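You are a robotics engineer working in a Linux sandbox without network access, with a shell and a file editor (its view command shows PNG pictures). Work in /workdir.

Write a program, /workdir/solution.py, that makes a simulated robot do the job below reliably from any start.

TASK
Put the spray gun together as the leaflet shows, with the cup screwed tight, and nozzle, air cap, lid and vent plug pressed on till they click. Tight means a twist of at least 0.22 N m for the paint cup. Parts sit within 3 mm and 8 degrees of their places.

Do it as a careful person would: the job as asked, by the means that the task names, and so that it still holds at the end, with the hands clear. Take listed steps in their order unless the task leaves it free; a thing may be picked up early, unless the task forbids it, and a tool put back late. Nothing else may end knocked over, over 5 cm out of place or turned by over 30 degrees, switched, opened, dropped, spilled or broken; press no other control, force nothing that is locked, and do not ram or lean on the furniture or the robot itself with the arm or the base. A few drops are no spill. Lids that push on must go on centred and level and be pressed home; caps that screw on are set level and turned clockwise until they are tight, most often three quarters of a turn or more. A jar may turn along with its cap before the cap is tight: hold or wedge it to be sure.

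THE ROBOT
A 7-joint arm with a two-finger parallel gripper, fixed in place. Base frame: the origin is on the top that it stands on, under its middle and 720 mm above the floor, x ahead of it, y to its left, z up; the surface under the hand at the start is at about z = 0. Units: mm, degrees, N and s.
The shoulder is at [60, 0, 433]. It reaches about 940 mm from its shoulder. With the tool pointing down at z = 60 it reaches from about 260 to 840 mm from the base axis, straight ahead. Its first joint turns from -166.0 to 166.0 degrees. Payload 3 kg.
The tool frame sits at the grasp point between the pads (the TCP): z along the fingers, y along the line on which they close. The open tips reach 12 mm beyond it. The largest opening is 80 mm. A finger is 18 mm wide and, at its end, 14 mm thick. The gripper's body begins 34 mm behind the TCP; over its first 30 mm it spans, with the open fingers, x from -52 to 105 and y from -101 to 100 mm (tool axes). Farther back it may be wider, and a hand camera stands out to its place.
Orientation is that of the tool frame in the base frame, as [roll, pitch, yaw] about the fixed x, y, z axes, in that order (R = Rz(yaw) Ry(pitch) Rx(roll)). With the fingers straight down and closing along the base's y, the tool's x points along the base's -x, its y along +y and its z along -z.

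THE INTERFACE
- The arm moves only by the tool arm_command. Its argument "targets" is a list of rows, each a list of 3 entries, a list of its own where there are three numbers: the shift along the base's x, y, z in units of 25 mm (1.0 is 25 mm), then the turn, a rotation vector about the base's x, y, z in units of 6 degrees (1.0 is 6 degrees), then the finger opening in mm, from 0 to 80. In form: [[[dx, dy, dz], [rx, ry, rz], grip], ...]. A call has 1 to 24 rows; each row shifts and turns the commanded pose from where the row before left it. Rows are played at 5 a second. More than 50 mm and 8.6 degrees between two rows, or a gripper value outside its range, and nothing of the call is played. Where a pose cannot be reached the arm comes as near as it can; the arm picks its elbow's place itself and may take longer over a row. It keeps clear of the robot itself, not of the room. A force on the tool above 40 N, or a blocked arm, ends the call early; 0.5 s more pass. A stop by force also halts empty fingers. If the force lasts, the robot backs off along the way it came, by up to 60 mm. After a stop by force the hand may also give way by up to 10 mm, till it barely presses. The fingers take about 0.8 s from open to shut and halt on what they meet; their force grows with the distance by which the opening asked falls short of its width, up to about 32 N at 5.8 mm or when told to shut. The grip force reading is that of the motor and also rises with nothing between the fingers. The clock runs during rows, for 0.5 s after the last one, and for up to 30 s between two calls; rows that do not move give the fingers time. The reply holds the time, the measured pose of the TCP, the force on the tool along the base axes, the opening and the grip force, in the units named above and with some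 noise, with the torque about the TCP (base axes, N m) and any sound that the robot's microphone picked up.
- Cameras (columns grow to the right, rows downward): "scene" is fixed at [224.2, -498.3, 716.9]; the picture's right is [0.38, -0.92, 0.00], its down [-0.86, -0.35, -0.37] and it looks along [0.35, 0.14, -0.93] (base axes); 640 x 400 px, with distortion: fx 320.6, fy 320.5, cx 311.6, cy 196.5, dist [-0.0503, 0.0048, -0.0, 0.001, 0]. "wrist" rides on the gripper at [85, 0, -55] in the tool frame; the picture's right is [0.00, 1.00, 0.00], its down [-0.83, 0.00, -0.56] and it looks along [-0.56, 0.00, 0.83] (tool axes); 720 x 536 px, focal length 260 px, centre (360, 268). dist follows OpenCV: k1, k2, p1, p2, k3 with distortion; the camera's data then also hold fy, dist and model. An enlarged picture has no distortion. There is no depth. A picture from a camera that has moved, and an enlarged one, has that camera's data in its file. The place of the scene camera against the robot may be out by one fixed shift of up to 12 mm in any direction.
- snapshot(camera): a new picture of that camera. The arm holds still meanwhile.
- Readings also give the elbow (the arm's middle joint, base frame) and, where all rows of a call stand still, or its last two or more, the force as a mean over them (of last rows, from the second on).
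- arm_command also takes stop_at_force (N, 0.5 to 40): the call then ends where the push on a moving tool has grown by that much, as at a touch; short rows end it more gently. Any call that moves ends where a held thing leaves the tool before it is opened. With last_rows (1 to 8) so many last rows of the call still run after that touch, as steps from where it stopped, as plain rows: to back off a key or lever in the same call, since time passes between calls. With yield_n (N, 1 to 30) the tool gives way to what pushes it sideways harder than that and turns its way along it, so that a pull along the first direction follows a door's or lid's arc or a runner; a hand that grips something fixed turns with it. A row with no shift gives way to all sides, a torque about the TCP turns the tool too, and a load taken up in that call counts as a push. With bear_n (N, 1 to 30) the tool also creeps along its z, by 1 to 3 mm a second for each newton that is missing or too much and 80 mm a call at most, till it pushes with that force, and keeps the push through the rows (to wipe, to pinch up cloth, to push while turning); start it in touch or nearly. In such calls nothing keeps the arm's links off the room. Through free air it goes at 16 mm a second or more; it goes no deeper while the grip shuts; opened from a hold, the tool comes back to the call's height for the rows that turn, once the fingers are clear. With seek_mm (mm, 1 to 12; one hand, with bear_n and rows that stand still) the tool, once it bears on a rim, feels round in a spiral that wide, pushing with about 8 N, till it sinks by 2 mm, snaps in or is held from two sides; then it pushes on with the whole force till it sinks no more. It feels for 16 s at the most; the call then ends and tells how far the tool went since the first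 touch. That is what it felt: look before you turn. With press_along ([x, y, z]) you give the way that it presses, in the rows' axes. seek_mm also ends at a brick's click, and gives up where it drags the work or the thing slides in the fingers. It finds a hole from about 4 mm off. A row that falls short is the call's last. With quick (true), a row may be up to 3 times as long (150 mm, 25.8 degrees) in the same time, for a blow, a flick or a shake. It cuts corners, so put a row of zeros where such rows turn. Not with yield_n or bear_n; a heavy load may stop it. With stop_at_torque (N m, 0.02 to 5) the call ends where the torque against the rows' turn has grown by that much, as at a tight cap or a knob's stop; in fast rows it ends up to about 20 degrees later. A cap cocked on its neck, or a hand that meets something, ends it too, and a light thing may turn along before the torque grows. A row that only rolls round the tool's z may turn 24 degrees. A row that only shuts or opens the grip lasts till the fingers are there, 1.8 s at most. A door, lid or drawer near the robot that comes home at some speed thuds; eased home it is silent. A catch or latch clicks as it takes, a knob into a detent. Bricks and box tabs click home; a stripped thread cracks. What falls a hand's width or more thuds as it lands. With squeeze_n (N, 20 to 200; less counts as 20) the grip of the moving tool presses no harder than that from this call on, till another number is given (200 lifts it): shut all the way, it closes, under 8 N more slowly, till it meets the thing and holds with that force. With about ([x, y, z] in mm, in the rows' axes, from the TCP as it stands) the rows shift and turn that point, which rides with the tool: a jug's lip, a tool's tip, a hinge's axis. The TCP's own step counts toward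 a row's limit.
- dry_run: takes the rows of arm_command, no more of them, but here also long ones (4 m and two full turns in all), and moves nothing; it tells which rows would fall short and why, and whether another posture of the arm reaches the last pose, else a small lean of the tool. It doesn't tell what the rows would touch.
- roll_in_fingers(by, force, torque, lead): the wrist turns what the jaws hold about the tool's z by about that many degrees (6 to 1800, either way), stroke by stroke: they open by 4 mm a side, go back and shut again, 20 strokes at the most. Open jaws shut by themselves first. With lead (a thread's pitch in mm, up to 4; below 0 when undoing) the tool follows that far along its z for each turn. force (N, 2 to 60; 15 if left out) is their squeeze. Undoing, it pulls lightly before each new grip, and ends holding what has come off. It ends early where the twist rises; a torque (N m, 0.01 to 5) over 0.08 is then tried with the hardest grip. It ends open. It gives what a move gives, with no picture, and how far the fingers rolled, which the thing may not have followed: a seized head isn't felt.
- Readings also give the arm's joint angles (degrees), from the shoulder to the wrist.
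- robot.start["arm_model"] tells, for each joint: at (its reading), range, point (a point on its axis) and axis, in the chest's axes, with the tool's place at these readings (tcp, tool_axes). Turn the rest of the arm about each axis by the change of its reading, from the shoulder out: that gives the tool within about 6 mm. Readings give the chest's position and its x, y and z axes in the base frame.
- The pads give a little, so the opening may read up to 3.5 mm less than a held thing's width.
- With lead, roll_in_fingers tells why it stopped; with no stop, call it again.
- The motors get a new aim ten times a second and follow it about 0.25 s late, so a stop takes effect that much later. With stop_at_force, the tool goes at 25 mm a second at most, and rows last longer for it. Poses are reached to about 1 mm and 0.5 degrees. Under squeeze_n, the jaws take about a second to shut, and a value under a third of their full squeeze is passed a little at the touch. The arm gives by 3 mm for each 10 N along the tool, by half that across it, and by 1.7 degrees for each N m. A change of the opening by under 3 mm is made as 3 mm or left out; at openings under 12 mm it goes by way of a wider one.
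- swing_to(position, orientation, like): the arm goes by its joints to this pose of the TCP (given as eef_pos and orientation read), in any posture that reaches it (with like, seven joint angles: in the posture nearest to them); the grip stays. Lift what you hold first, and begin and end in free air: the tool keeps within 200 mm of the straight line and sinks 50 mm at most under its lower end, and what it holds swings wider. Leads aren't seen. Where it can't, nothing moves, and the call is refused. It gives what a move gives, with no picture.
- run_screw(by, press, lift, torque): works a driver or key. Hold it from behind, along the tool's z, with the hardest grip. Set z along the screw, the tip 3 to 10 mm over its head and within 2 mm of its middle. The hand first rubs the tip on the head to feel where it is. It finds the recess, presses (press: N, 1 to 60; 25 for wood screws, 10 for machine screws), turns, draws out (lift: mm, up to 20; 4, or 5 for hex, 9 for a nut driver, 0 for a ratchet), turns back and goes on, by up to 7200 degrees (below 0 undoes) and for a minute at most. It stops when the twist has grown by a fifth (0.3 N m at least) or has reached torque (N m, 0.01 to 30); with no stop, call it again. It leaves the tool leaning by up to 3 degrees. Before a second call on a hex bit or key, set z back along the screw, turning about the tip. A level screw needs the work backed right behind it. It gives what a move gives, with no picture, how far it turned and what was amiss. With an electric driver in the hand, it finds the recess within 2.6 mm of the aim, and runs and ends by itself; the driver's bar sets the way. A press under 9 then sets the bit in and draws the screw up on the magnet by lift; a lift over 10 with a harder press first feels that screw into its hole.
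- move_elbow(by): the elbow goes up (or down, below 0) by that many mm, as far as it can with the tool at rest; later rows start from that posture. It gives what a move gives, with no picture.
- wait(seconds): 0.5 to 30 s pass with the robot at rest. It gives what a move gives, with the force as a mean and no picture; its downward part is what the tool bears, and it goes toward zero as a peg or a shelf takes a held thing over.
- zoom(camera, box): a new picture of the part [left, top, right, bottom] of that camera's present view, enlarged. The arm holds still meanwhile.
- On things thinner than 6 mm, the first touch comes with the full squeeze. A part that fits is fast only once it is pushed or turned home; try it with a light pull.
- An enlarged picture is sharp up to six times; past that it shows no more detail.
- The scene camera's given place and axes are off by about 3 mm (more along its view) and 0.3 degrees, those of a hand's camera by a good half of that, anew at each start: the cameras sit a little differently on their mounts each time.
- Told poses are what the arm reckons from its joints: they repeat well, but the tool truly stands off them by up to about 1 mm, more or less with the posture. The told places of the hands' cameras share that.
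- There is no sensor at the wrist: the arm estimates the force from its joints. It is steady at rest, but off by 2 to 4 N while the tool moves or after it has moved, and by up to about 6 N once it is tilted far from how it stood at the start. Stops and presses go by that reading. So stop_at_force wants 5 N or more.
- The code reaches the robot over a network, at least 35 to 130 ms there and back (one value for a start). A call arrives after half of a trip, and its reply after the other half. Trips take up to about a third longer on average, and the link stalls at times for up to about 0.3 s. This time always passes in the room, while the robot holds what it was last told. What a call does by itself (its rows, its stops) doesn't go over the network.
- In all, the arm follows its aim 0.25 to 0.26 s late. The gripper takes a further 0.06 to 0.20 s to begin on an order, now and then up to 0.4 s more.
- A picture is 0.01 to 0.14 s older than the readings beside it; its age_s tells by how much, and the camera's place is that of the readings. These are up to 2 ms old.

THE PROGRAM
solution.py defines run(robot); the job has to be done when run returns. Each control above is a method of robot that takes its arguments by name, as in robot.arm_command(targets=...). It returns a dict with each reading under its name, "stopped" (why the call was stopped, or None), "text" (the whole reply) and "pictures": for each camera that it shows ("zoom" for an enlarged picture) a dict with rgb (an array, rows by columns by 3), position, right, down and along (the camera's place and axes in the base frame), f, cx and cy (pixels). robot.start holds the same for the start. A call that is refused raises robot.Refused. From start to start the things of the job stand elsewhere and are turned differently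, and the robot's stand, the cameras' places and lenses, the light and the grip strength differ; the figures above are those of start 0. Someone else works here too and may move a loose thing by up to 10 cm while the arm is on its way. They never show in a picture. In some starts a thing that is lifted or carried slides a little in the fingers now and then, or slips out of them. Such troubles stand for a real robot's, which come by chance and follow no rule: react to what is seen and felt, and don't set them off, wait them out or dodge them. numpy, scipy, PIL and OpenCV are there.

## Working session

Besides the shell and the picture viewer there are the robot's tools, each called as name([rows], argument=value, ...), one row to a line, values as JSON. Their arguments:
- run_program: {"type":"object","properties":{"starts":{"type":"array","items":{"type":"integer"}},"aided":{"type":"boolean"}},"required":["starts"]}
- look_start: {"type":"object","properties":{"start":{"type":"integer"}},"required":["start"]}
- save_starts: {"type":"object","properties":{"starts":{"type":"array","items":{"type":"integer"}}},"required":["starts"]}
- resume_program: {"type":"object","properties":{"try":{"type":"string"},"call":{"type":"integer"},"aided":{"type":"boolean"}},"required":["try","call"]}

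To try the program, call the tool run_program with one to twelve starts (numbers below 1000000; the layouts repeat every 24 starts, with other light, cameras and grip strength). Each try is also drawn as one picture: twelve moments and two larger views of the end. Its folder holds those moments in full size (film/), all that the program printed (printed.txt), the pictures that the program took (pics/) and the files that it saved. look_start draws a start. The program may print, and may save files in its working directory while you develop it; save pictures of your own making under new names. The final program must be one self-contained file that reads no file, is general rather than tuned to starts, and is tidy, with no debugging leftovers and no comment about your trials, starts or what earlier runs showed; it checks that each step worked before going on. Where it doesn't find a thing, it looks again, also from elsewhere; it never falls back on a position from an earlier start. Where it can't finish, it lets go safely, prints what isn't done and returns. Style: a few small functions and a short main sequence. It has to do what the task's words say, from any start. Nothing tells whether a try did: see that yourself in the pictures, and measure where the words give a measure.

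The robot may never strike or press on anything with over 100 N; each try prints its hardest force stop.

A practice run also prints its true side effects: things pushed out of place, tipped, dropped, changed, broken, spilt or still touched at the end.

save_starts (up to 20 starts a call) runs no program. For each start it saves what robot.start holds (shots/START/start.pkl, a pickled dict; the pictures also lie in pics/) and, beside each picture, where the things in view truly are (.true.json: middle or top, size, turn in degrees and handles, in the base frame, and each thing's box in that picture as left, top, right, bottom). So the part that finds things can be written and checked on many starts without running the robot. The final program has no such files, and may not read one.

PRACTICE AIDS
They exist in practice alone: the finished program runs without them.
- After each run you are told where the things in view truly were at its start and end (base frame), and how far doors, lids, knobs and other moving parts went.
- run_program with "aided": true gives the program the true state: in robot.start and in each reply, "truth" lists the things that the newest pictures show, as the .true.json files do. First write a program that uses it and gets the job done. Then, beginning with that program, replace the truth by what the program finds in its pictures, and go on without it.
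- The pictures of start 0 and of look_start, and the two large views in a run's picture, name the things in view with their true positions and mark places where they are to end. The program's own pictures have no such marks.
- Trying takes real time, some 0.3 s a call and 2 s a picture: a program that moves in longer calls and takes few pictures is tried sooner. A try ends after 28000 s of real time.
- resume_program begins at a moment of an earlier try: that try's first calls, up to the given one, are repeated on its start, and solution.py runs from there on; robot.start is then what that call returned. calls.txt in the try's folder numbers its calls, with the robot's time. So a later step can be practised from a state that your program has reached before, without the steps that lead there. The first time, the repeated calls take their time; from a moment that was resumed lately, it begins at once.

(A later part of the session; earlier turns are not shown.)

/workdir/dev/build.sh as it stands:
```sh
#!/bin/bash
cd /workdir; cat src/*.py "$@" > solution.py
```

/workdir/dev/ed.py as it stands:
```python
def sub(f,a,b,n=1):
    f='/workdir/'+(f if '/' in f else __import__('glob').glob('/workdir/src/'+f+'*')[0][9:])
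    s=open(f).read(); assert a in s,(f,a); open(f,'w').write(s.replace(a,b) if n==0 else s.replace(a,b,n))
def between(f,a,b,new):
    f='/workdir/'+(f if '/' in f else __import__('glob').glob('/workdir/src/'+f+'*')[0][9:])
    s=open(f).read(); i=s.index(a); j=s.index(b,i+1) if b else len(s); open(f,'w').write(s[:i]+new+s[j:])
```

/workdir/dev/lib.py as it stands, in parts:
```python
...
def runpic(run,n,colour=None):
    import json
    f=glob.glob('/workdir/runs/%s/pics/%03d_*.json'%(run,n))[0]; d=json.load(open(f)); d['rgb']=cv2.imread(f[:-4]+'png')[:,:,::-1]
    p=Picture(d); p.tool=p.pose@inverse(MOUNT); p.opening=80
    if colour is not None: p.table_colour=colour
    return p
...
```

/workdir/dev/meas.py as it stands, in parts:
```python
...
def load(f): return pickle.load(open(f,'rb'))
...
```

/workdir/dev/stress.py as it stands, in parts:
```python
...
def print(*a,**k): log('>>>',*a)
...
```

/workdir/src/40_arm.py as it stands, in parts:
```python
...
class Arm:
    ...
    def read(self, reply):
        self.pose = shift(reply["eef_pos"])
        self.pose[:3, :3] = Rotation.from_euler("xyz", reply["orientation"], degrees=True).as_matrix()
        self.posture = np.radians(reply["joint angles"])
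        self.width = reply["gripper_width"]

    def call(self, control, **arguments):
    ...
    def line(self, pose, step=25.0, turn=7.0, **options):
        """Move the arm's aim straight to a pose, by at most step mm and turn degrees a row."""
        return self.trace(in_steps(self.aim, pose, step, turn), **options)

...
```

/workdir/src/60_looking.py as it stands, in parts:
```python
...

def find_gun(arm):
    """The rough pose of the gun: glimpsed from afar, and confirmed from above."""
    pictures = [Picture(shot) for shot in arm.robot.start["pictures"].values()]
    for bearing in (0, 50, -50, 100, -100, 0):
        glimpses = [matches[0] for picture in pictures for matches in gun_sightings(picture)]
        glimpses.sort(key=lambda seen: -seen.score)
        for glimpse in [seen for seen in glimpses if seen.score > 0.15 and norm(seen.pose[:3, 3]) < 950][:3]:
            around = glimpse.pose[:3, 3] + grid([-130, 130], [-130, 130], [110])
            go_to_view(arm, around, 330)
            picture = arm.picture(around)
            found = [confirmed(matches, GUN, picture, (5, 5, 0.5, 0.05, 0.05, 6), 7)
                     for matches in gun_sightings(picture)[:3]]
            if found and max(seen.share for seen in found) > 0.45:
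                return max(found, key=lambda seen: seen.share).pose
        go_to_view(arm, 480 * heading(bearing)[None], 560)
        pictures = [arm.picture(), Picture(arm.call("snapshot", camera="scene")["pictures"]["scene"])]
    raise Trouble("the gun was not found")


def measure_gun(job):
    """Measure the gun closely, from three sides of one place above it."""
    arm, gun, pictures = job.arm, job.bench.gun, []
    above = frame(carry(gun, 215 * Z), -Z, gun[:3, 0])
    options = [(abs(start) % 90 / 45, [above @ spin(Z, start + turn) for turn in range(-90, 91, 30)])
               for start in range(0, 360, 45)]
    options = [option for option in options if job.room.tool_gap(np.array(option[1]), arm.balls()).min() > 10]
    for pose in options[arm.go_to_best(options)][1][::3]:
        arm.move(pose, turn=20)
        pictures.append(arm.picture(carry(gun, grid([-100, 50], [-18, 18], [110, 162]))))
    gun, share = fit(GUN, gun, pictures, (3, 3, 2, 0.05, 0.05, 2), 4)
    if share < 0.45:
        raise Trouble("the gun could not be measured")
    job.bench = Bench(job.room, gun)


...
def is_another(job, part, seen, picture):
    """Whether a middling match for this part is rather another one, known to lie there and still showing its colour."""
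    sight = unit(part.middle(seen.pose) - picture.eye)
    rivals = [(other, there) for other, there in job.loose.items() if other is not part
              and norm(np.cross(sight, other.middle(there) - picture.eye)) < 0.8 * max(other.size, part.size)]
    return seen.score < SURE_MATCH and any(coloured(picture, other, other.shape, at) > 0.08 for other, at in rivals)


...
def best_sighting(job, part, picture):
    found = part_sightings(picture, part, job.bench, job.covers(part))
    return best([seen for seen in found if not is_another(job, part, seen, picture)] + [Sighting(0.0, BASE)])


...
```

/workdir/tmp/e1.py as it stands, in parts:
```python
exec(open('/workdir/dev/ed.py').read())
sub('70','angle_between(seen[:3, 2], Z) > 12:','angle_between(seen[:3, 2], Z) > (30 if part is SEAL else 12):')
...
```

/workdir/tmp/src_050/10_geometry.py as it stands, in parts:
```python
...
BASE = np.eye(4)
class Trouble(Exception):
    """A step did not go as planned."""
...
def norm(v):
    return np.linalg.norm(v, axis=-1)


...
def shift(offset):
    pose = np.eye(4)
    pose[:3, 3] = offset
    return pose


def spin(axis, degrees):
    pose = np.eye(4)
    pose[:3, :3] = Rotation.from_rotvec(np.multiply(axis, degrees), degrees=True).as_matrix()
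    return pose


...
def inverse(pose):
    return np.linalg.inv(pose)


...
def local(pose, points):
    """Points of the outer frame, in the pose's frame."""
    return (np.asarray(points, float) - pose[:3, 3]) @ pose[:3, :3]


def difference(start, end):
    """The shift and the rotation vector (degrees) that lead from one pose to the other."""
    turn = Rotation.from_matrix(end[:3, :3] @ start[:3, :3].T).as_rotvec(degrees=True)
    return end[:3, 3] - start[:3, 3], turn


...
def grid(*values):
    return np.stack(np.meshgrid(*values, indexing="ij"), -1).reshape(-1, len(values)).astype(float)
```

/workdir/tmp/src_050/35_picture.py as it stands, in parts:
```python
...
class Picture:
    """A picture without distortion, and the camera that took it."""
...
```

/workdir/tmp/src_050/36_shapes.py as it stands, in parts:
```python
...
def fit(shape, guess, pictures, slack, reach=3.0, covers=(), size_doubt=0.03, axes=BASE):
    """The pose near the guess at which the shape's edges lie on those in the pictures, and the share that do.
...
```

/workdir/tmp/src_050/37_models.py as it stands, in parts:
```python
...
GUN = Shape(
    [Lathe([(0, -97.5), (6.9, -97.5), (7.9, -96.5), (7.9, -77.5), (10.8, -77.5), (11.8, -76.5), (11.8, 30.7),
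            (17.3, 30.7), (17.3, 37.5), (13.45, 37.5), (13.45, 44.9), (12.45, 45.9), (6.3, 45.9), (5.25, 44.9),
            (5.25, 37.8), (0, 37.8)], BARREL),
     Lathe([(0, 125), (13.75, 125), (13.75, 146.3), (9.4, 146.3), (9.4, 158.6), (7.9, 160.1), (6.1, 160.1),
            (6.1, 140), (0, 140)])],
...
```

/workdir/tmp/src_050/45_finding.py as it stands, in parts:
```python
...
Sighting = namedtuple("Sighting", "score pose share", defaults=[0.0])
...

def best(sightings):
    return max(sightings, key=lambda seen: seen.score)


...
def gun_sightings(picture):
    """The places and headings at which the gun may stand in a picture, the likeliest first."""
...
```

View /workdir/tmp/a.png

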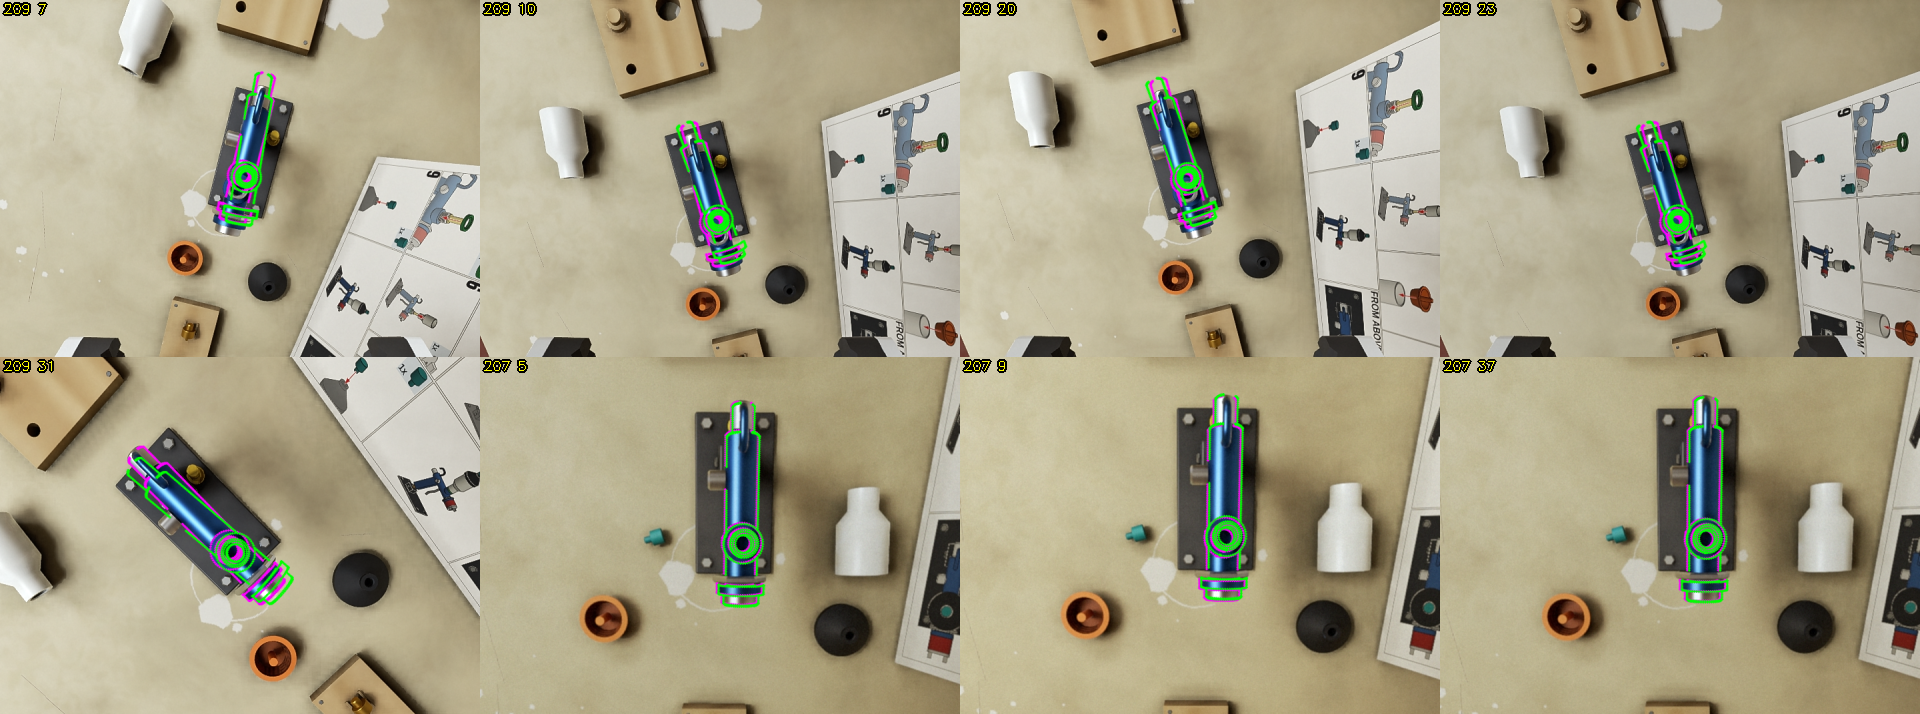

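```bash
cd /workdir; export OMP_NUM_THREADS=1 OPENBLAS_NUM_THREADS=1; ls shots | sort -n | tr '\n' ' '; echo; grep -H ' find_gun' runs/0[345]*/log.txt | awk '$2>6{print}' | sed 's/  */ /g;s/runs.//;s/.log.txt//' | cut -c1-130; cat > tmp/t.py <<'E'
exec(open('/workdir/dev/lib.py').read())
for s in sorted(map(int,os.listdir('shots'))):
    st=pickle.load(open('shots/%d/start.pkl'%s,'rb')); G=MOUNTS[s%24][1]
    out=[]
    for cam,shot in st['pictures'].items():
        p=Picture(shot)
        out+=[(round(m[0].score,2),cam[0],*local(G,m[0].pose[:3,3])[:2].round().astype(int).tolist(),int(np.degrees(np.arctan2(*(inverse(G)@m[0].pose)[1::-1,0])))) for m in gun_sightings(p)]
    out.sort(reverse=True)
    print(s,s%24,'base',local(G,np.zeros(3))[:2].round(),'tcp',local(G,np.array(st['eef_pos'])).round(),[o for o in out if o[0]>0.12][:5])
E
python tmp/t.py
```

```text
0 1 2 3 4 5 6 7 8 9 10 11 12 13 14 15 16 17 18 19 20 21 22 23 207 209 
031_start73: 44 52 find_gun [458.15 106.82 0. ] ['0.64', '0.42', '0.36', '0.36', '0.34'] v001_gun 22.9s
031_start74: 11 8 find_gun [528.94 107.12 -0. ] ['0.67', '0.36', '0.34', '0.32', '0.31'] v001_gun 2.9s
031_start80: 23 25 find_gun [107.37 528.76 -0. ] ['0.65', '0.33', '0.32', '0.32', '0.32'] v001_gun 5.2s
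032_start84: 31 36 find_gun [529.48 178.87 0. ] ['0.63', '0.36', '0.36', '0.34', '0.34'] v001_gun 13.4s
032_start85: 8 6 find_gun [461.71 317.2 -0. ] ['0.55', '0.32', '0.31', '0.26', '0.25'] v001_gun 2.9s
034_start88: 25 26 find_gun [563.9 142.98 0. ] ['0.66', '0.37', '0.36', '0.36', '0.34'] v001_gun 9.0s
034_start90: 8 7 find_gun [528.45 248.56 -0. ] ['0.61', '0.32', '0.32', '0.32', '0.31'] v001_gun 3.8s
035_start94: 21 24 find_gun [599.36 178.41 0. ] ['0.67', '0.44', '0.35', '0.34', '0.33'] v001_gun 6.9s
036_start13: 8 8 find_gun [461.28 316.23 -0.01] ['0.58', '0.40', '0.32', '0.31', '0.29'] v001_gun 3.8s
037_start13: 8 8 find_gun [461.39 316.36 -0.01] ['0.59', '0.39', '0.31', '0.29', '0.29'] v001_gun 3.8s
038_start13: 8 10 find_gun [461.21 316.31 -0. ] ['0.58', '0.40', '0.31', '0.30', '0.29'] v001_gun 4.4s
041_start134: 8 8 find_gun [389.33 315.75 0. ] ['0.68', '0.31', '0.29', '0.29', '0.26'] v001_gun 3.1s
042_start136: 8 8 find_gun [563.91 143.03 -0. ] ['0.67', '0.31', '0.30', '0.29', '0.28'] v001_gun 3.6s
043_start145: 18 21 find_gun [458.87 106.53 0. ] ['0.66', '0.35', '0.34', '0.33', '0.31'] v001_gun 10.1s
043_start146: 8 8 find_gun [529.73 107.9 0.01] ['0.62', '0.33', '0.32', '0.29', '0.27'] v001_gun 1.9s
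044_start152: 32 42 find_gun [106.36 530.14 -0. ] ['0.60', '0.35', '0.35', '0.33', '0.33'] v001_gun 14.8s
045_start162: 8 8 find_gun [528.15 247.7 0. ] ['0.63', '0.32', '0.31', '0.31', '0.31'] v001_gun 2.3s
045_start166: 22 24 find_gun [599.31 178.32 0. ] ['0.62', '0.62', '0.45', '0.36', '0.35'] v001_gun 8.5s
046_start121: 18 16 find_gun [458.57 107.23 0. ] ['0.62', '0.33', '0.33', '0.33', '0.31'] v001_gun 5.6s
047_start171: 8 7 find_gun [449.41 298.1 0. ] ['0.65', '0.34', '0.33', '0.32', '0.31'] v001_gun 2.7s
049_start186: 24 32 find_gun [529.2 248.54 0. ] ['0.68', '0.36', '0.35', '0.35', '0.35'] v001_gun 15.4s
049_start190: 15 18 find_gun [600.35 177.91 -0. ] ['0.63', '0.36', '0.34', '0.32', '0.31'] v001_gun 7.3s
049_start193: 24 32 find_gun [458.67 107.1 0. ] ['0.67', '0.36', '0.34', '0.33', '0.33'] v001_gun 16.3s
050_start197: 11 11 find_gun [ 529.32 -107.94 0. ] ['0.61', '0.37', '0.36', '0.31', '0.31'] v001_gun 3.8s
050_start198: 8 7 find_gun [461.33 316.62 0. ] ['0.64', '0.36', '0.34', '0.32', '0.32'] v001_gun 3.9s
050_start206: 11 12 find_gun [390.36 317.08 -0. ] ['0.63', '0.34', '0.31', '0.31', '0.31'] v001_gun 7.6s
051_start207: 8 8 find_gun [494.31 148.51 -0.01] ['0.46', '0.44', '0.41', '0.40', '0.35'] v001_gun 4.8s
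051_start207: 32 33 find_gun [496.47 147.38 -0.05] ['0.47', '0.42', '0.39', '0.38', '0.36'] v003_gun 4.8s
051_start209: 26 30 find_gun [ 245.54 -461.52 0. ] ['0.66', '0.25', '0.21', '0.20', '0.19'] v001_gun 2.3s
0 0 base [ 450. -299.] tcp [ 48. -27. 418.] [(0.48, 'w', -4, -2, 0), (0.42, 's', 7, -2, 0), (0.34, 'w', -39, -2, 179)]
1 1 base [ 400. -250.] tcp [-128. -209.  414.] [(0.51, 's', 3, -16, -5), (0.48, 'w', -10, 5, 4), (0.45, 'w', -2, 0, -5), (0.42, 's', -5, -13, 4), (0.23, 'w', -27, 3, -175)]
2 2 base [ 450. -299.] tcp [ -86. -231.  416.] [(0.53, 'w', -8, 6, 4), (0.51, 'w', -1, 3, -5), (0.21, 's', 8, 0, 4)]
3 3 base [-449. -298.] tcp [ -15. -373.  420.] [(0.59, 'w', -2, 2, 0), (0.48, 's', -9, 3, 0), (0.45, 'w', -66, -22, 79), (0.43, 'w', -68, -35, -100), (0.22, 'w', -85, 65, 109)]
4 4 base [ 549. -200.] tcp [111.  10. 340.] [(0.38, 's', -1, -3, 0), (0.34, 'w', -8, -2, 0), (0.31, 's', -1, -13, -10), (0.27, 'w', -2, 0, 0)]
5 5 base [-450. -298.] tcp [-110.   38.  414.] [(0.41, 's', 3, -7, -4), (0.36, 'w', -38, 1, 175), (0.33, 's', -53, -50, -84)]
6 6 base [-550.  102.] tcp [-65.  99. 352.] [(0.44, 'w', 2, 0, 4), (0.36, 's', -14, -6, 4), (0.32, 's', -56, -10, 14)]
7 7 base [ 550. -298.] tcp [ 51. -51. 318.] [(0.49, 'w', -1, 2, 0), (0.35, 'w', -19, 0, -9)]
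8 8 base [-452. -296.] tcp [-261.  120.  337.] [(0.45, 's', 4, 2, 4), (0.44, 's', -33, 1, 174), (0.43, 'w', -12, -3, -5), (0.3, 'w', -45, 3, -25), (0.17, 'w', -54, 429, 44)]
9 9 base [ 549. -298.] tcp [ 76. -93. 352.] [(0.45, 's', -10, 6, 0), (0.42, 'w', -6, -1, 0), (0.32, 'w', -23, -3, -10), (0.3, 's', -32, 7, 179)]
10 10 base [ 451. -298.] tcp [ 87. -35. 411.] [(0.4, 'w', -3, -1, 0), (0.38, 's', 4, 0, 0), (0.34, 's', -29, 0, -179), (0.28, 'w', -40, -1, -179)]
11 11 base [-399. -248.] tcp [ 10.  13. 404.] [(0.54, 'w', 2, 2, 0), (0.47, 's', -12, 6, 0), (0.37, 'w', -12, 1, -179), (0.36, 's', -72, 17, -29)]
12 12 base [ 499. -247.] tcp [  69. -405.  391.] [(0.44, 's', -9, -16, -4), (0.42, 's', -11, -16, -4), (0.34, 'w', -44, -51, -64)]
13 13 base [-551.  102.] tcp [-184. -320.  395.] [(0.44, 'w', -60, -7, 45), (0.36, 's', -128, -11, 25), (0.32, 'w', 8, 2, -4), (0.27, 's', -19, 10, 5), (0.26, 'w', -67, -12, -124)]
14 14 base [-500.   51.] tcp [-28.  40. 422.] [(0.55, 's', -13, 3, 5), (0.46, 's', -114, -55, -134), (0.44, 'w', -36, -2, 175), (0.38, 'w', -13, -5, -4), (0.36, 'w', -27, -2, 175)]
15 15 base [-502. -147.] tcp [-211.  152.  336.] [(0.52, 's', -3, -6, -10), (0.48, 's', -82, -47, -110), (0.45, 'w', -15, 0, -10), (0.38, 'w', -75, 13, -30), (0.21, 'w', -193, 421, -110)]
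16 16 base [ 500. -300.] tcp [ 82. -52. 399.] [(0.47, 'w', -5, -2, -5), (0.4, 'w', -2, -2, -5)]
17 17 base [-498.  155.] tcp [-119.  -87.  352.] [(0.4, 's', 3, -3, 4), (0.4, 's', 3, -3, 4), (0.39, 'w', 0, 2, -5)]
18 18 base [ 551. -197.] tcp [258. 160. 363.] [(0.23, 'w', -55, -3, 5), (0.19, 'w', -35, 0, 5)]
19 19 base [-499. -248.] tcp [-333.   97.  377.] [(0.54, 's', -3, 2, -9), (0.52, 's', -6, 2, 0), (0.39, 'w', -12, -3, 0), (0.28, 'w', -64, 4, -9)]
20 20 base [-500. -150.] tcp [ -36. -293.  352.] [(0.59, 'w', -2, -1, 0), (0.43, 's', -91, -70, -109), (0.42, 'w', -71, -32, -109), (0.4, 's', -7, -11, -19), (0.21, 'w', -84, 66, 110)]
21 21 base [-351. -298.] tcp [-172.   47.  345.] [(0.44, 's', -9, 2, 0), (0.38, 'w', -25, -2, 179), (0.24, 'w', -62, 1, -10), (0.24, 'w', -101, 479, 69), (0.22, 'w', -99, 490, 69)]
22 22 base [ 550. -299.] tcp [ 129. -342.  354.] [(0.45, 'w', -9, 3, 4), (0.42, 's', 4, -10, -5)]
23 23 base [-501. -249.] tcp [ -75. -173.  420.] [(0.46, 'w', 0, -1, -9), (0.38, 'w', -15, 7, 10), (0.33, 's', -23, -4, -9)]
207 15 base [-502. -147.] tcp [-73. 166. 416.] [(0.41, 's', 3, -16, 0), (0.4, 's', 6, -17, -10), (0.37, 'w', -14, -2, -10)]
209 17 base [-498.  155.] tcp [-37. 301. 332.] [(0.48, 's', 4, 7, 4), (0.45, 's', -36, 7, 174), (0.14, 'w', 12, 299, -165)]
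```

save_starts(starts=[1026,1050,1074,1098,1015,1039,1063,1024,1048,1072,1025,1049,1073,1016,1040,1023,1047,1029,1053,1021])

```text
shots/1026: start.pkl, pics/000_scene.true.json, pics/000_wrist.true.json
shots/1050: start.pkl, pics/000_scene.true.json, pics/000_wrist.true.json
shots/1074: start.pkl, pics/000_scene.true.json, pics/000_wrist.true.json
shots/1098: start.pkl, pics/000_scene.true.json, pics/000_wrist.true.json
shots/1015: start.pkl, pics/000_scene.true.json, pics/000_wrist.true.json
shots/1039: start.pkl, pics/000_scene.true.json, pics/000_wrist.true.json
shots/1063: start.pkl, pics/000_scene.true.json, pics/000_wrist.true.json
shots/1024: start.pkl, pics/000_scene.true.json, pics/000_wrist.true.json
shots/1048: start.pkl, pics/000_scene.true.json, pics/000_wrist.true.json
shots/1072: start.pkl, pics/000_scene.true.json, pics/000_wrist.true.json
shots/1025: start.pkl, pics/000_scene.true.json, pics/000_wrist.true.json
shots/1049: start.pkl, pics/000_scene.true.json, pics/000_wrist.true.json
shots/1073: start.pkl, pics/000_scene.true.json, pics/000_wrist.true.json
shots/1016: start.pkl, pics/000_scene.true.json, pics/000_wrist.true.json
shots/1040: start.pkl, pics/000_scene.true.json, pics/000_wrist.true.json
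shots/1023: start.pkl, pics/000_scene.true.json, pics/000_wrist.true.json
shots/1047: start.pkl, pics/000_scene.true.json, pics/000_wrist.true.json
shots/1029: start.pkl, pics/000_scene.true.json, pics/000_wrist.true.json
shots/1053: start.pkl, pics/000_scene.true.json, pics/000_wrist.true.json
shots/1021: start.pkl, pics/000_scene.true.json, pics/000_wrist.true.json
```

```bash
cd /workdir; export OMP_NUM_THREADS=1 OPENBLAS_NUM_THREADS=1; cat > tmp/t2.py <<'E'
exec(open('/workdir/dev/lib.py').read())
# every first picture of every run: best glimpse against the measured gun
import json
for d in sorted(glob.glob('/workdir/runs/0[345]*')):
    if not glob.glob(d+'/v*_survey.pkl'): continue
    run=os.path.basename(d); G=pickle.load(open(sorted(glob.glob(d+'/v*_survey.pkl'))[0],'rb'))['gun']
    out=[]
    for cam in ('scene','wrist'):
        if not os.path.exists(d+'/pics/000_%s.json'%cam): continue
        s=json.load(open(d+'/pics/000_%s.json'%cam)); s['rgb']=cv2.imread(d+'/pics/000_%s.png'%cam)[:,:,::-1]
        p=Picture(s)
        out+=[(round(m[0].score,2),cam[0],*local(G,m[0].pose[:3,3])[:2].round().astype(int).tolist()) for m in gun_sightings(p)]
    out.sort(reverse=True)
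    good=[o for o in out if np.hypot(*o[2:])<130]; bad=[o for o in out if np.hypot(*o[2:])>=130]
    print(run,int(run.split('start')[1])%24,'tcp',local(G,p.eye).round(),'good',good[:1],'bad',bad[:1],flush=True)
E
timeout 570 python tmp/t2.py > tmp/gl.txt; wc -l tmp/gl.txt; python - <<'E'
import re
R=[]
for l in open('/workdir/tmp/gl.txt'):
    g=re.search(r'good \[\(([-0-9.]+)',l); b=re.search(r'bad \[\(([-0-9.]+)',l)
    R.append((float(g[1]) if g else 0,float(b[1]) if b else 0,l.strip()))
print('lowest good'); [print(r[2]) for r in sorted(R)[:8]]
print('highest bad'); [print(r[2]) for r in sorted(R,key=lambda r:-r[1])[:10]]
E
```

```text
135 tmp/gl.txt
lowest good
051_start208 16 tcp [  41. -418.  375.] good [(0.18, 'w', -7, 38)] bad []
047_start172 4 tcp [445. 191. 374.] good [(0.21, 's', 0, -10)] bad []
042_start136 16 tcp [497. 123. 474.] good [(0.23, 'w', -10, -3)] bad []
045_start162 18 tcp [ 178. -362.  444.] good [(0.24, 'w', -5, 5)] bad []
049_start192 0 tcp [373. 218. 379.] good [(0.24, 's', 2, -1)] bad []
049_start190 22 tcp [443.  96. 452.] good [(0.25, 'w', -8, -1)] bad [(-0.02, 'w', 135, 214)]
043_start148 4 tcp [453. 197. 441.] good [(0.25, 's', 0, 0)] bad []
031_start75 3 tcp [ -31. -308.  376.] good [(0.28, 's', -15, -6)] bad []
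highest bad
040_start125 5 tcp [-304.   33.  431.] good [(0.44, 'w', -31, 6)] bad [(0.3, 's', -135, 23)]
046_start125 5 tcp [-304.   33.  431.] good [(0.44, 'w', -31, 6)] bad [(0.3, 's', -135, 23)]
041_start133 13 tcp [-52. 134. 401.] good [(0.31, 'w', -12, 0)] bad [(0.24, 's', -131, -21)]
030_start15 15 tcp [-295.  153.  390.] good [(0.52, 's', -2, -4)] bad [(0.21, 'w', -192, 422)]
036_start15 15 tcp [-295.  153.  390.] good [(0.52, 's', -2, -4)] bad [(0.21, 'w', -192, 422)]
049_start189 21 tcp [-172.   28.  462.] good [(0.46, 'w', -39, 2)] bad [(0.21, 'w', -157, 468)]
031_start78 6 tcp [-68. 195. 416.] good [(0.38, 'w', -8, -2)] bad [(0.19, 's', -283, -2015)]
035_start100 4 tcp [ 173. -201.  377.] good [(0.41, 'w', -4, -2)] bad [(0.18, 'w', 110, 174)]
045_start163 19 tcp [-169.   15.  480.] good [(0.49, 's', -9, -17)] bad [(0.18, 'w', -165, 477)]
035_start93 21 tcp [-199.   31.  422.] good [(0.41, 'w', -71, 1)] bad [(0.17, 'w', -142, 466)]
```

```bash
cd /workdir; export OMP_NUM_THREADS=1 OPENBLAS_NUM_THREADS=1; cat > tmp/e.py <<'E'
exec(open('/workdir/dev/ed.py').read())
between('60','def find_gun(','def measure_gun(','''def confirm_gun(arm, glimpse):
    """The gun as its edges show it from above a glimpse. Its colour says little about its place along the barrel."""
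    around = glimpse.pose[:3, 3] + grid([-130, 130], [-130, 130], [110])
    go_to_view(arm, around, 330)
    picture = arm.picture(around)
    guesses = [match.pose @ shift(along * X) for matches in gun_sightings(picture)[:2] for match in matches[:4]
               for along in range(-20, 21, 5)]
    fits = [fit(GUN, guess, [picture], (5, 5, 0.5, 0.05, 0.05, 6), 7) for guess in guesses]
    return best(Sighting(share, pose) for pose, share in fits)


def find_gun(arm):
    """The rough pose of the gun. The wall is not known yet, so the hand only turns in place or goes to a glimpse."""
    pictures = [Picture(shot) for shot in arm.robot.start["pictures"].values()]
    for look, turn in enumerate((75, -150, -60, 135, 135, -135)):
        glimpses = [matches[0] for picture in pictures for matches in gun_sightings(picture)]
        glimpse = best(seen for seen in glimpses if norm(seen.pose[:3, 3]) < 950)
        if glimpse.score > (0.26 if look < 2 else 0.12):
            seen, pictures = confirm_gun(arm, glimpse), []
            if seen.score > 0.47:
                return seen.pose
        with suppress(Trouble):
            arm.line(arm.pose @ spin(Z, turn), stop_at_force=12)
        pictures += [arm.picture(), Picture(arm.call("snapshot", camera="scene")["pictures"]["scene"])]
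    raise Trouble("the gun was not found")


''')
sub('45','''def best(sightings):
    return max(sightings, key=lambda seen: seen.score)''','''def best(sightings):
    return max(sightings, key=lambda seen: seen.score, default=Sighting(0.0, BASE))''')
sub('60','return best([seen for seen in found if not is_another(job, part, seen, picture)] + [Sighting(0.0, BASE)])','return best(seen for seen in found if not is_another(job, part, seen, picture))')
sub('60','''    if share < 0.45:
        raise Trouble("the gun could not be measured")''','''    if share < 0.42:
        raise Trouble("the gun could not be measured")''')
E
python tmp/e.py; cat > tmp/t3.py <<'E'
exec(open('/workdir/dev/lib.py').read())
import json
class A: pass
def go_to_view(*a,**k): pass
R=[d for d in sorted(glob.glob('/workdir/runs/0[345]*')) if glob.glob(d+'/v*_survey.pkl')]
for d in R[::-1][int(sys.argv[1])::2]:
    run=os.path.basename(d); G=pickle.load(open(sorted(glob.glob(d+'/v*_survey.pkl'))[0],'rb'))['gun']
    for f in sorted(glob.glob(d+'/pics/0[01]*_zoom.json')):
        s=json.load(open(f))
        if 430<s['position'][2]<450 and s['along'][2]<-0.95: break
    else: continue
    p=runpic(run,int(os.path.basename(f)[:3])); arm=A(); arm.picture=lambda a:p
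    t=time.process_time(); r=confirm_gun(arm,Sighting(0,G))
    print(run,'%.2f'%r.score,np.round(np.concatenate(difference(G,r.pose))[[0,1,5]],1).tolist(),'%.1fs'%(time.process_time()-t),flush=True)
E
(timeout 560 python tmp/t3.py 0 > tmp/c0.txt & timeout 560 python tmp/t3.py 1 > tmp/c1.txt; wait); cat tmp/c0.txt tmp/c1.txt | wc -l; cat tmp/c0.txt tmp/c1.txt | sort -k2,2n | head -8; echo; python - <<'E'
import re,numpy as np
R=[(np.abs(eval(re.search(r'\[.*\]',l)[0])).max(),l.strip()) for f in '01' for l in open('/workdir/tmp/c%s.txt'%f)]
for r in sorted(R)[::-1][:6]: print(r[1])
E
```

```text
91
051_start208 0.56 [-0.7, 0.4, -0.3] 11.8s
047_start176 0.58 [1.3, -1.1, -0.3] 13.5s
048_start176 0.58 [1.2, -1.2, -0.4] 12.6s
044_start152 0.59 [-1.6, 2.8, -0.4] 12.5s
050_start205 0.59 [-0.7, 0.3, -0.1] 11.4s
041_start133 0.60 [1.7, 1.9, -0.4] 11.7s
044_start153 0.60 [-0.4, -1.5, -0.4] 13.3s
050_start204 0.60 [-1.8, -0.8, -0.3] 11.8s

049_start183 0.77 [-40.9, 185.3, -179.6] 12.8s
049_start191 0.67 [3.8, 0.2, -0.4] 12.3s
047_start180 0.64 [0.4, -3.2, -0.3] 12.9s
045_start160 0.65 [-3.1, 1.4, -0.5] 12.7s
042_start138 0.67 [-1.7, -3.1, -0.4] 12.5s
041_start132 0.69 [-1.9, 3.0, -0.2] 11.7s
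```

```bash
cd /workdir; export OMP_NUM_THREADS=1 OPENBLAS_NUM_THREADS=1; cat > tmp/t4.py <<'E'
exec(open('/workdir/dev/lib.py').read())
import json
R=[d for d in sorted(glob.glob('/workdir/runs/0[345]*')) if glob.glob(d+'/v*_survey.pkl')]
L=[]
for d in R:
    run=os.path.basename(d); G=pickle.load(open(sorted(glob.glob(d+'/v*_survey.pkl'))[0],'rb'))['gun']
    for f in sorted(glob.glob(d+'/pics/0[01]*_zoom.json')):
        s=json.load(open(f))
        if 430<s['position'][2]<450 and s['along'][2]<-0.95: break
    else: continue
    p=runpic(run,int(os.path.basename(f)[:3])); S=gun_sightings(p)
    m=S[0]; errs=[np.concatenate(difference(G,x.pose))[[0,1,5]] for x in m]
    k=next(k for k,e in enumerate(errs) if abs(e[2])<7)
    L.append((k,abs(errs[k][0]),abs(errs[k][1]),m[0].score,run))
    if '183' in run: print([(round(x[0].score,2),local(G,x[0].pose[:3,3]).round()) for x in S])
for c in range(3): print([(round(float(l[c]),1),l[4]) for l in sorted(L,key=lambda l:-l[c])[:7]])
print([(round(l[3],2),l[4]) for l in sorted(L,key=lambda l:l[3])[:5]])
E
python tmp/t4.py
```

```text
[(0.6, array([1., 2., 0.])), (0.12, array([ 33., 228.,  -0.]))]
[(0.0, '030_start15'), (0.0, '030_start17'), (0.0, '030_start19'), (0.0, '031_start72'), (0.0, '031_start73'), (0.0, '031_start74'), (0.0, '031_start75')]
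[(12.5, '047_start171'), (11.1, '034_start88'), (10.6, '047_start173'), (9.8, '050_start195'), (9.7, '031_start74'), (9.4, '043_start146'), (9.0, '044_start158')]
[(16.9, '041_start132'), (15.9, '042_start136'), (15.5, '049_start186'), (14.0, '049_start193'), (13.8, '031_start74'), (12.8, '049_start190'), (11.8, '034_start88')]
[(0.45, '045_start162'), (0.45, '048_start176'), (0.45, '047_start176'), (0.47, '041_start133'), (0.48, '031_start80')]
```

```bash
cd /workdir; export OMP_NUM_THREADS=1 OPENBLAS_NUM_THREADS=1; cat > tmp/e.py <<'E'
exec(open('/workdir/dev/ed.py').read())
sub('60','''for matches in gun_sightings(picture)[:2] for match in matches[:4]
               for along in range(-20, 21, 5)]''','''for matches in gun_sightings(picture)[:1] for match in matches[:4]
               for along in range(-20, 21, 5) if match.score > 0.3]''')
E
python tmp/e.py; (timeout 570 python tmp/t3.py 0 > tmp/c0.txt & timeout 570 python tmp/t3.py 1 > tmp/c1.txt; wait); cat tmp/c0.txt tmp/c1.txt | wc -l; cat tmp/c0.txt tmp/c1.txt | sort -k2,2n | head -4; echo; python - <<'E'
import re,numpy as np
R=[(np.abs(eval(re.search(r'\[.*\]',l)[0])).max(),l.strip()) for f in '01' for l in open('/workdir/tmp/c%s.txt'%f)]
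for r in sorted(R)[::-1][:5]: print(r[1])
E
grep -h '20[79]' tmp/c?.txt; grep -h ' find_leaflet' runs/0[345]*/log.txt | awk '{print $4}' | sort -n | head -20 | tr '\n' ' '; echo;  grep -h ' calibrate_camera' runs/0[345]*/log.txt | awk '{print $4,$5}' | sort | head -8 | tr '\n' ' '
```

```text
135
032_start85 0.56 [-0.7, 2.5, -0.5] 7.1s
051_start208 0.56 [-0.7, 0.4, -0.3] 6.1s
047_start176 0.58 [1.3, -1.1, -0.3] 6.6s
048_start176 0.58 [1.2, -1.2, -0.4] 5.9s

049_start191 0.67 [3.8, 0.2, -0.4] 6.2s
034_start88 0.64 [2.9, -3.8, -0.3] 6.5s
047_start180 0.64 [0.4, -3.3, -0.3] 6.6s
045_start160 0.65 [-3.1, 1.4, -0.5] 6.0s
042_start138 0.67 [-1.8, -3.1, -0.5] 6.4s
051_start209 0.67 [-1.1, -0.6, -0.3] 6.1s
051_start207 0.62 [-1.1, 0.4, -0.3] 6.3s
0.55 0.56 0.60 0.61 0.64 0.65 0.66 0.66 0.66 0.67 0.67 0.68 0.70 0.70 0.70 0.70 0.71 0.71 0.71 0.71 
['0.78'] [-1.61 ['0.80'] [ ['0.80'] [-0.44 ['0.80'] [-0.49 ['0.81'] [ ['0.82'] [ ['0.82'] [-0.86 ['0.82'] [-1.33 
```

```bash
cd /workdir; grep -l 'leant\|rubbed\|struck' runs/0[345]*/log.txt; echo; grep -h "^ *[0-9]* *[0-9]* *\. " runs/04[5-9]*/log.txt runs/05*/log.txt | sed -E "s/.* w [0-9.]+ //; s/[-0-9.]+/N/g" | cut -c1-200 | sort | uniq -c | sort -rn | head -40; echo; for d in runs/04[5-9]* runs/05*; do awk '/ take /{exit} /identify/{n++} /best_sighting/{c++} END{printf "%d/%d ",n,c}' $d/log.txt; done; echo; grep -h ' look_at_seat' runs/04[5-9]*/log.txt runs/05*/log.txt | sed -E 's/.*\] ([0-9.]+) .*/\1/' | sort -n | head -30 | tr '\n' ' '
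```

```text
runs/034_start87/log.txt
runs/051_start209/log.txt

   1065 stopped in row N: the force on the tool changed by as much as was asked; the commanded pose now lies on the row's line, as far along as the tool got []
    244 stopped in row N: the force on the tool changed by as much as was asked; the commanded pose now lies on the row's line, as far along as the tool got ['heard: snap']
     74 stopped in row N: it sank and bears again, or is held from two sides; the commanded pose is now the measured one ['the tool went since the first touch: [N, N, N]']
     62 the twist at the wrist rose to the torque asked for ['fingers rolled: N', 'strokes: N']
     62  []
     61  ['fingers rolled: N', 'strokes: N']
     28 the force on the tool passed its limit at N N (the readings are from after the stop); the commanded pose is now the measured one []
      6 stopped in row N: the force on the tool passed its limit at N N (the readings are from after the stop); the commanded pose is now the measured one []
      5  ['heard: snap']
      3  ['the tool went since the first touch: [N, N, N]']
      2  ['the forearm leant on something, up to N N']
      1 the force on the tool passed its limit at N N (the readings are from after the stop); the commanded pose is now the measured one ['the forearm leant on something, up to N N']
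      1 stopped in row N: the held thing left the tool; the commanded pose is now the measured one []
      1 stopped in row N: the force on the tool passed its limit at N N (the readings are from after the stop); the commanded pose is now the measured one ['heard: snap']
      1  ['heard: pop']
      1  ["would fall short: row N, N, N, N, N, N, N, N, N, N, N, N, N, N, N, N (row N: the arm would meet the robot's body; short by N mm and N degrees; an"]

2/2 2/1 2/1 2/0 2/1 2/2 3/1 2/4 2/0 2/1 2/0 2/2 2/0 2/1 2/0 2/2 2/2 2/0 2/0 2/1 2/1 2/2 2/1 2/2 3/0 4/1 2/1 2/1 3/1 2/1 2/1 2/1 3/1 4/1 3/2 4/1 2/1 3/2 2/2 2/1 2/1 2/2 3/1 3/1 2/1 2/0 2/1 2/3 2/2 2/2 2/1 2/1 3/2 4/1 2/1 2/1 3/1 3/3 2/1 2/1 2/3 2/2 2/3 2/1 
0.00 0.00 0.00 0.00 0.00 0.44 0.44 0.45 0.45 0.47 0.48 0.49 0.50 0.50 0.51 0.51 0.53 0.53 0.54 0.54 0.54 0.54 0.54 0.54 0.54 0.55 0.55 0.55 0.55 0.56 
```

```bash
cd /workdir; grep -H -A1 ' look_at_seat.*\] 0.00' runs/04[5-9]*/log.txt runs/05*/log.txt | sed 's/  */ /g' | cut -c1-150; dev/build.sh dev/hooks.py; grep -n '.\{121,\}' src/*.py; rm -rf tmp/src_052; cp -r src tmp/src_052
```

```text
runs/045_start161/log.txt: 174 164 look_at_seat [0. 0. 0.] 0.00 v022_seataircap 0.1s
runs/045_start161/log.txt- 174 164 with_horns ('by 3', 'level -3.0') 0.2s
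--
runs/045_start164/log.txt: 170 171 look_at_seat [0. 0. 0.] 0.00 v021_seataircap 0.1s
runs/045_start164/log.txt- 170 171 with_horns ('by 0', 'level -0.0') 0.3s
--
runs/045_start165/log.txt: 178 181 look_at_seat [0. 0. 0.] 0.00 v021_seataircap 0.1s
runs/045_start165/log.txt- 178 181 with_horns ('by 0', 'level 0.0') 0.3s
--
runs/050_start201/log.txt: 174 184 look_at_seat [0. 0. 0.] 0.00 v020_seataircap 0.1s
runs/050_start201/log.txt- 174 184 with_horns ('by 3', 'level -3.0') 0.2s
--
runs/050_start204/log.txt: 570 660 look_at_seat [0. 0. 0.] 0.00 0.1s
runs/050_start204/log.txt- 570 660 look_on_gun None 0.00 col 0.00 tilt -1.0 v099_onstrainer 0.4s
```

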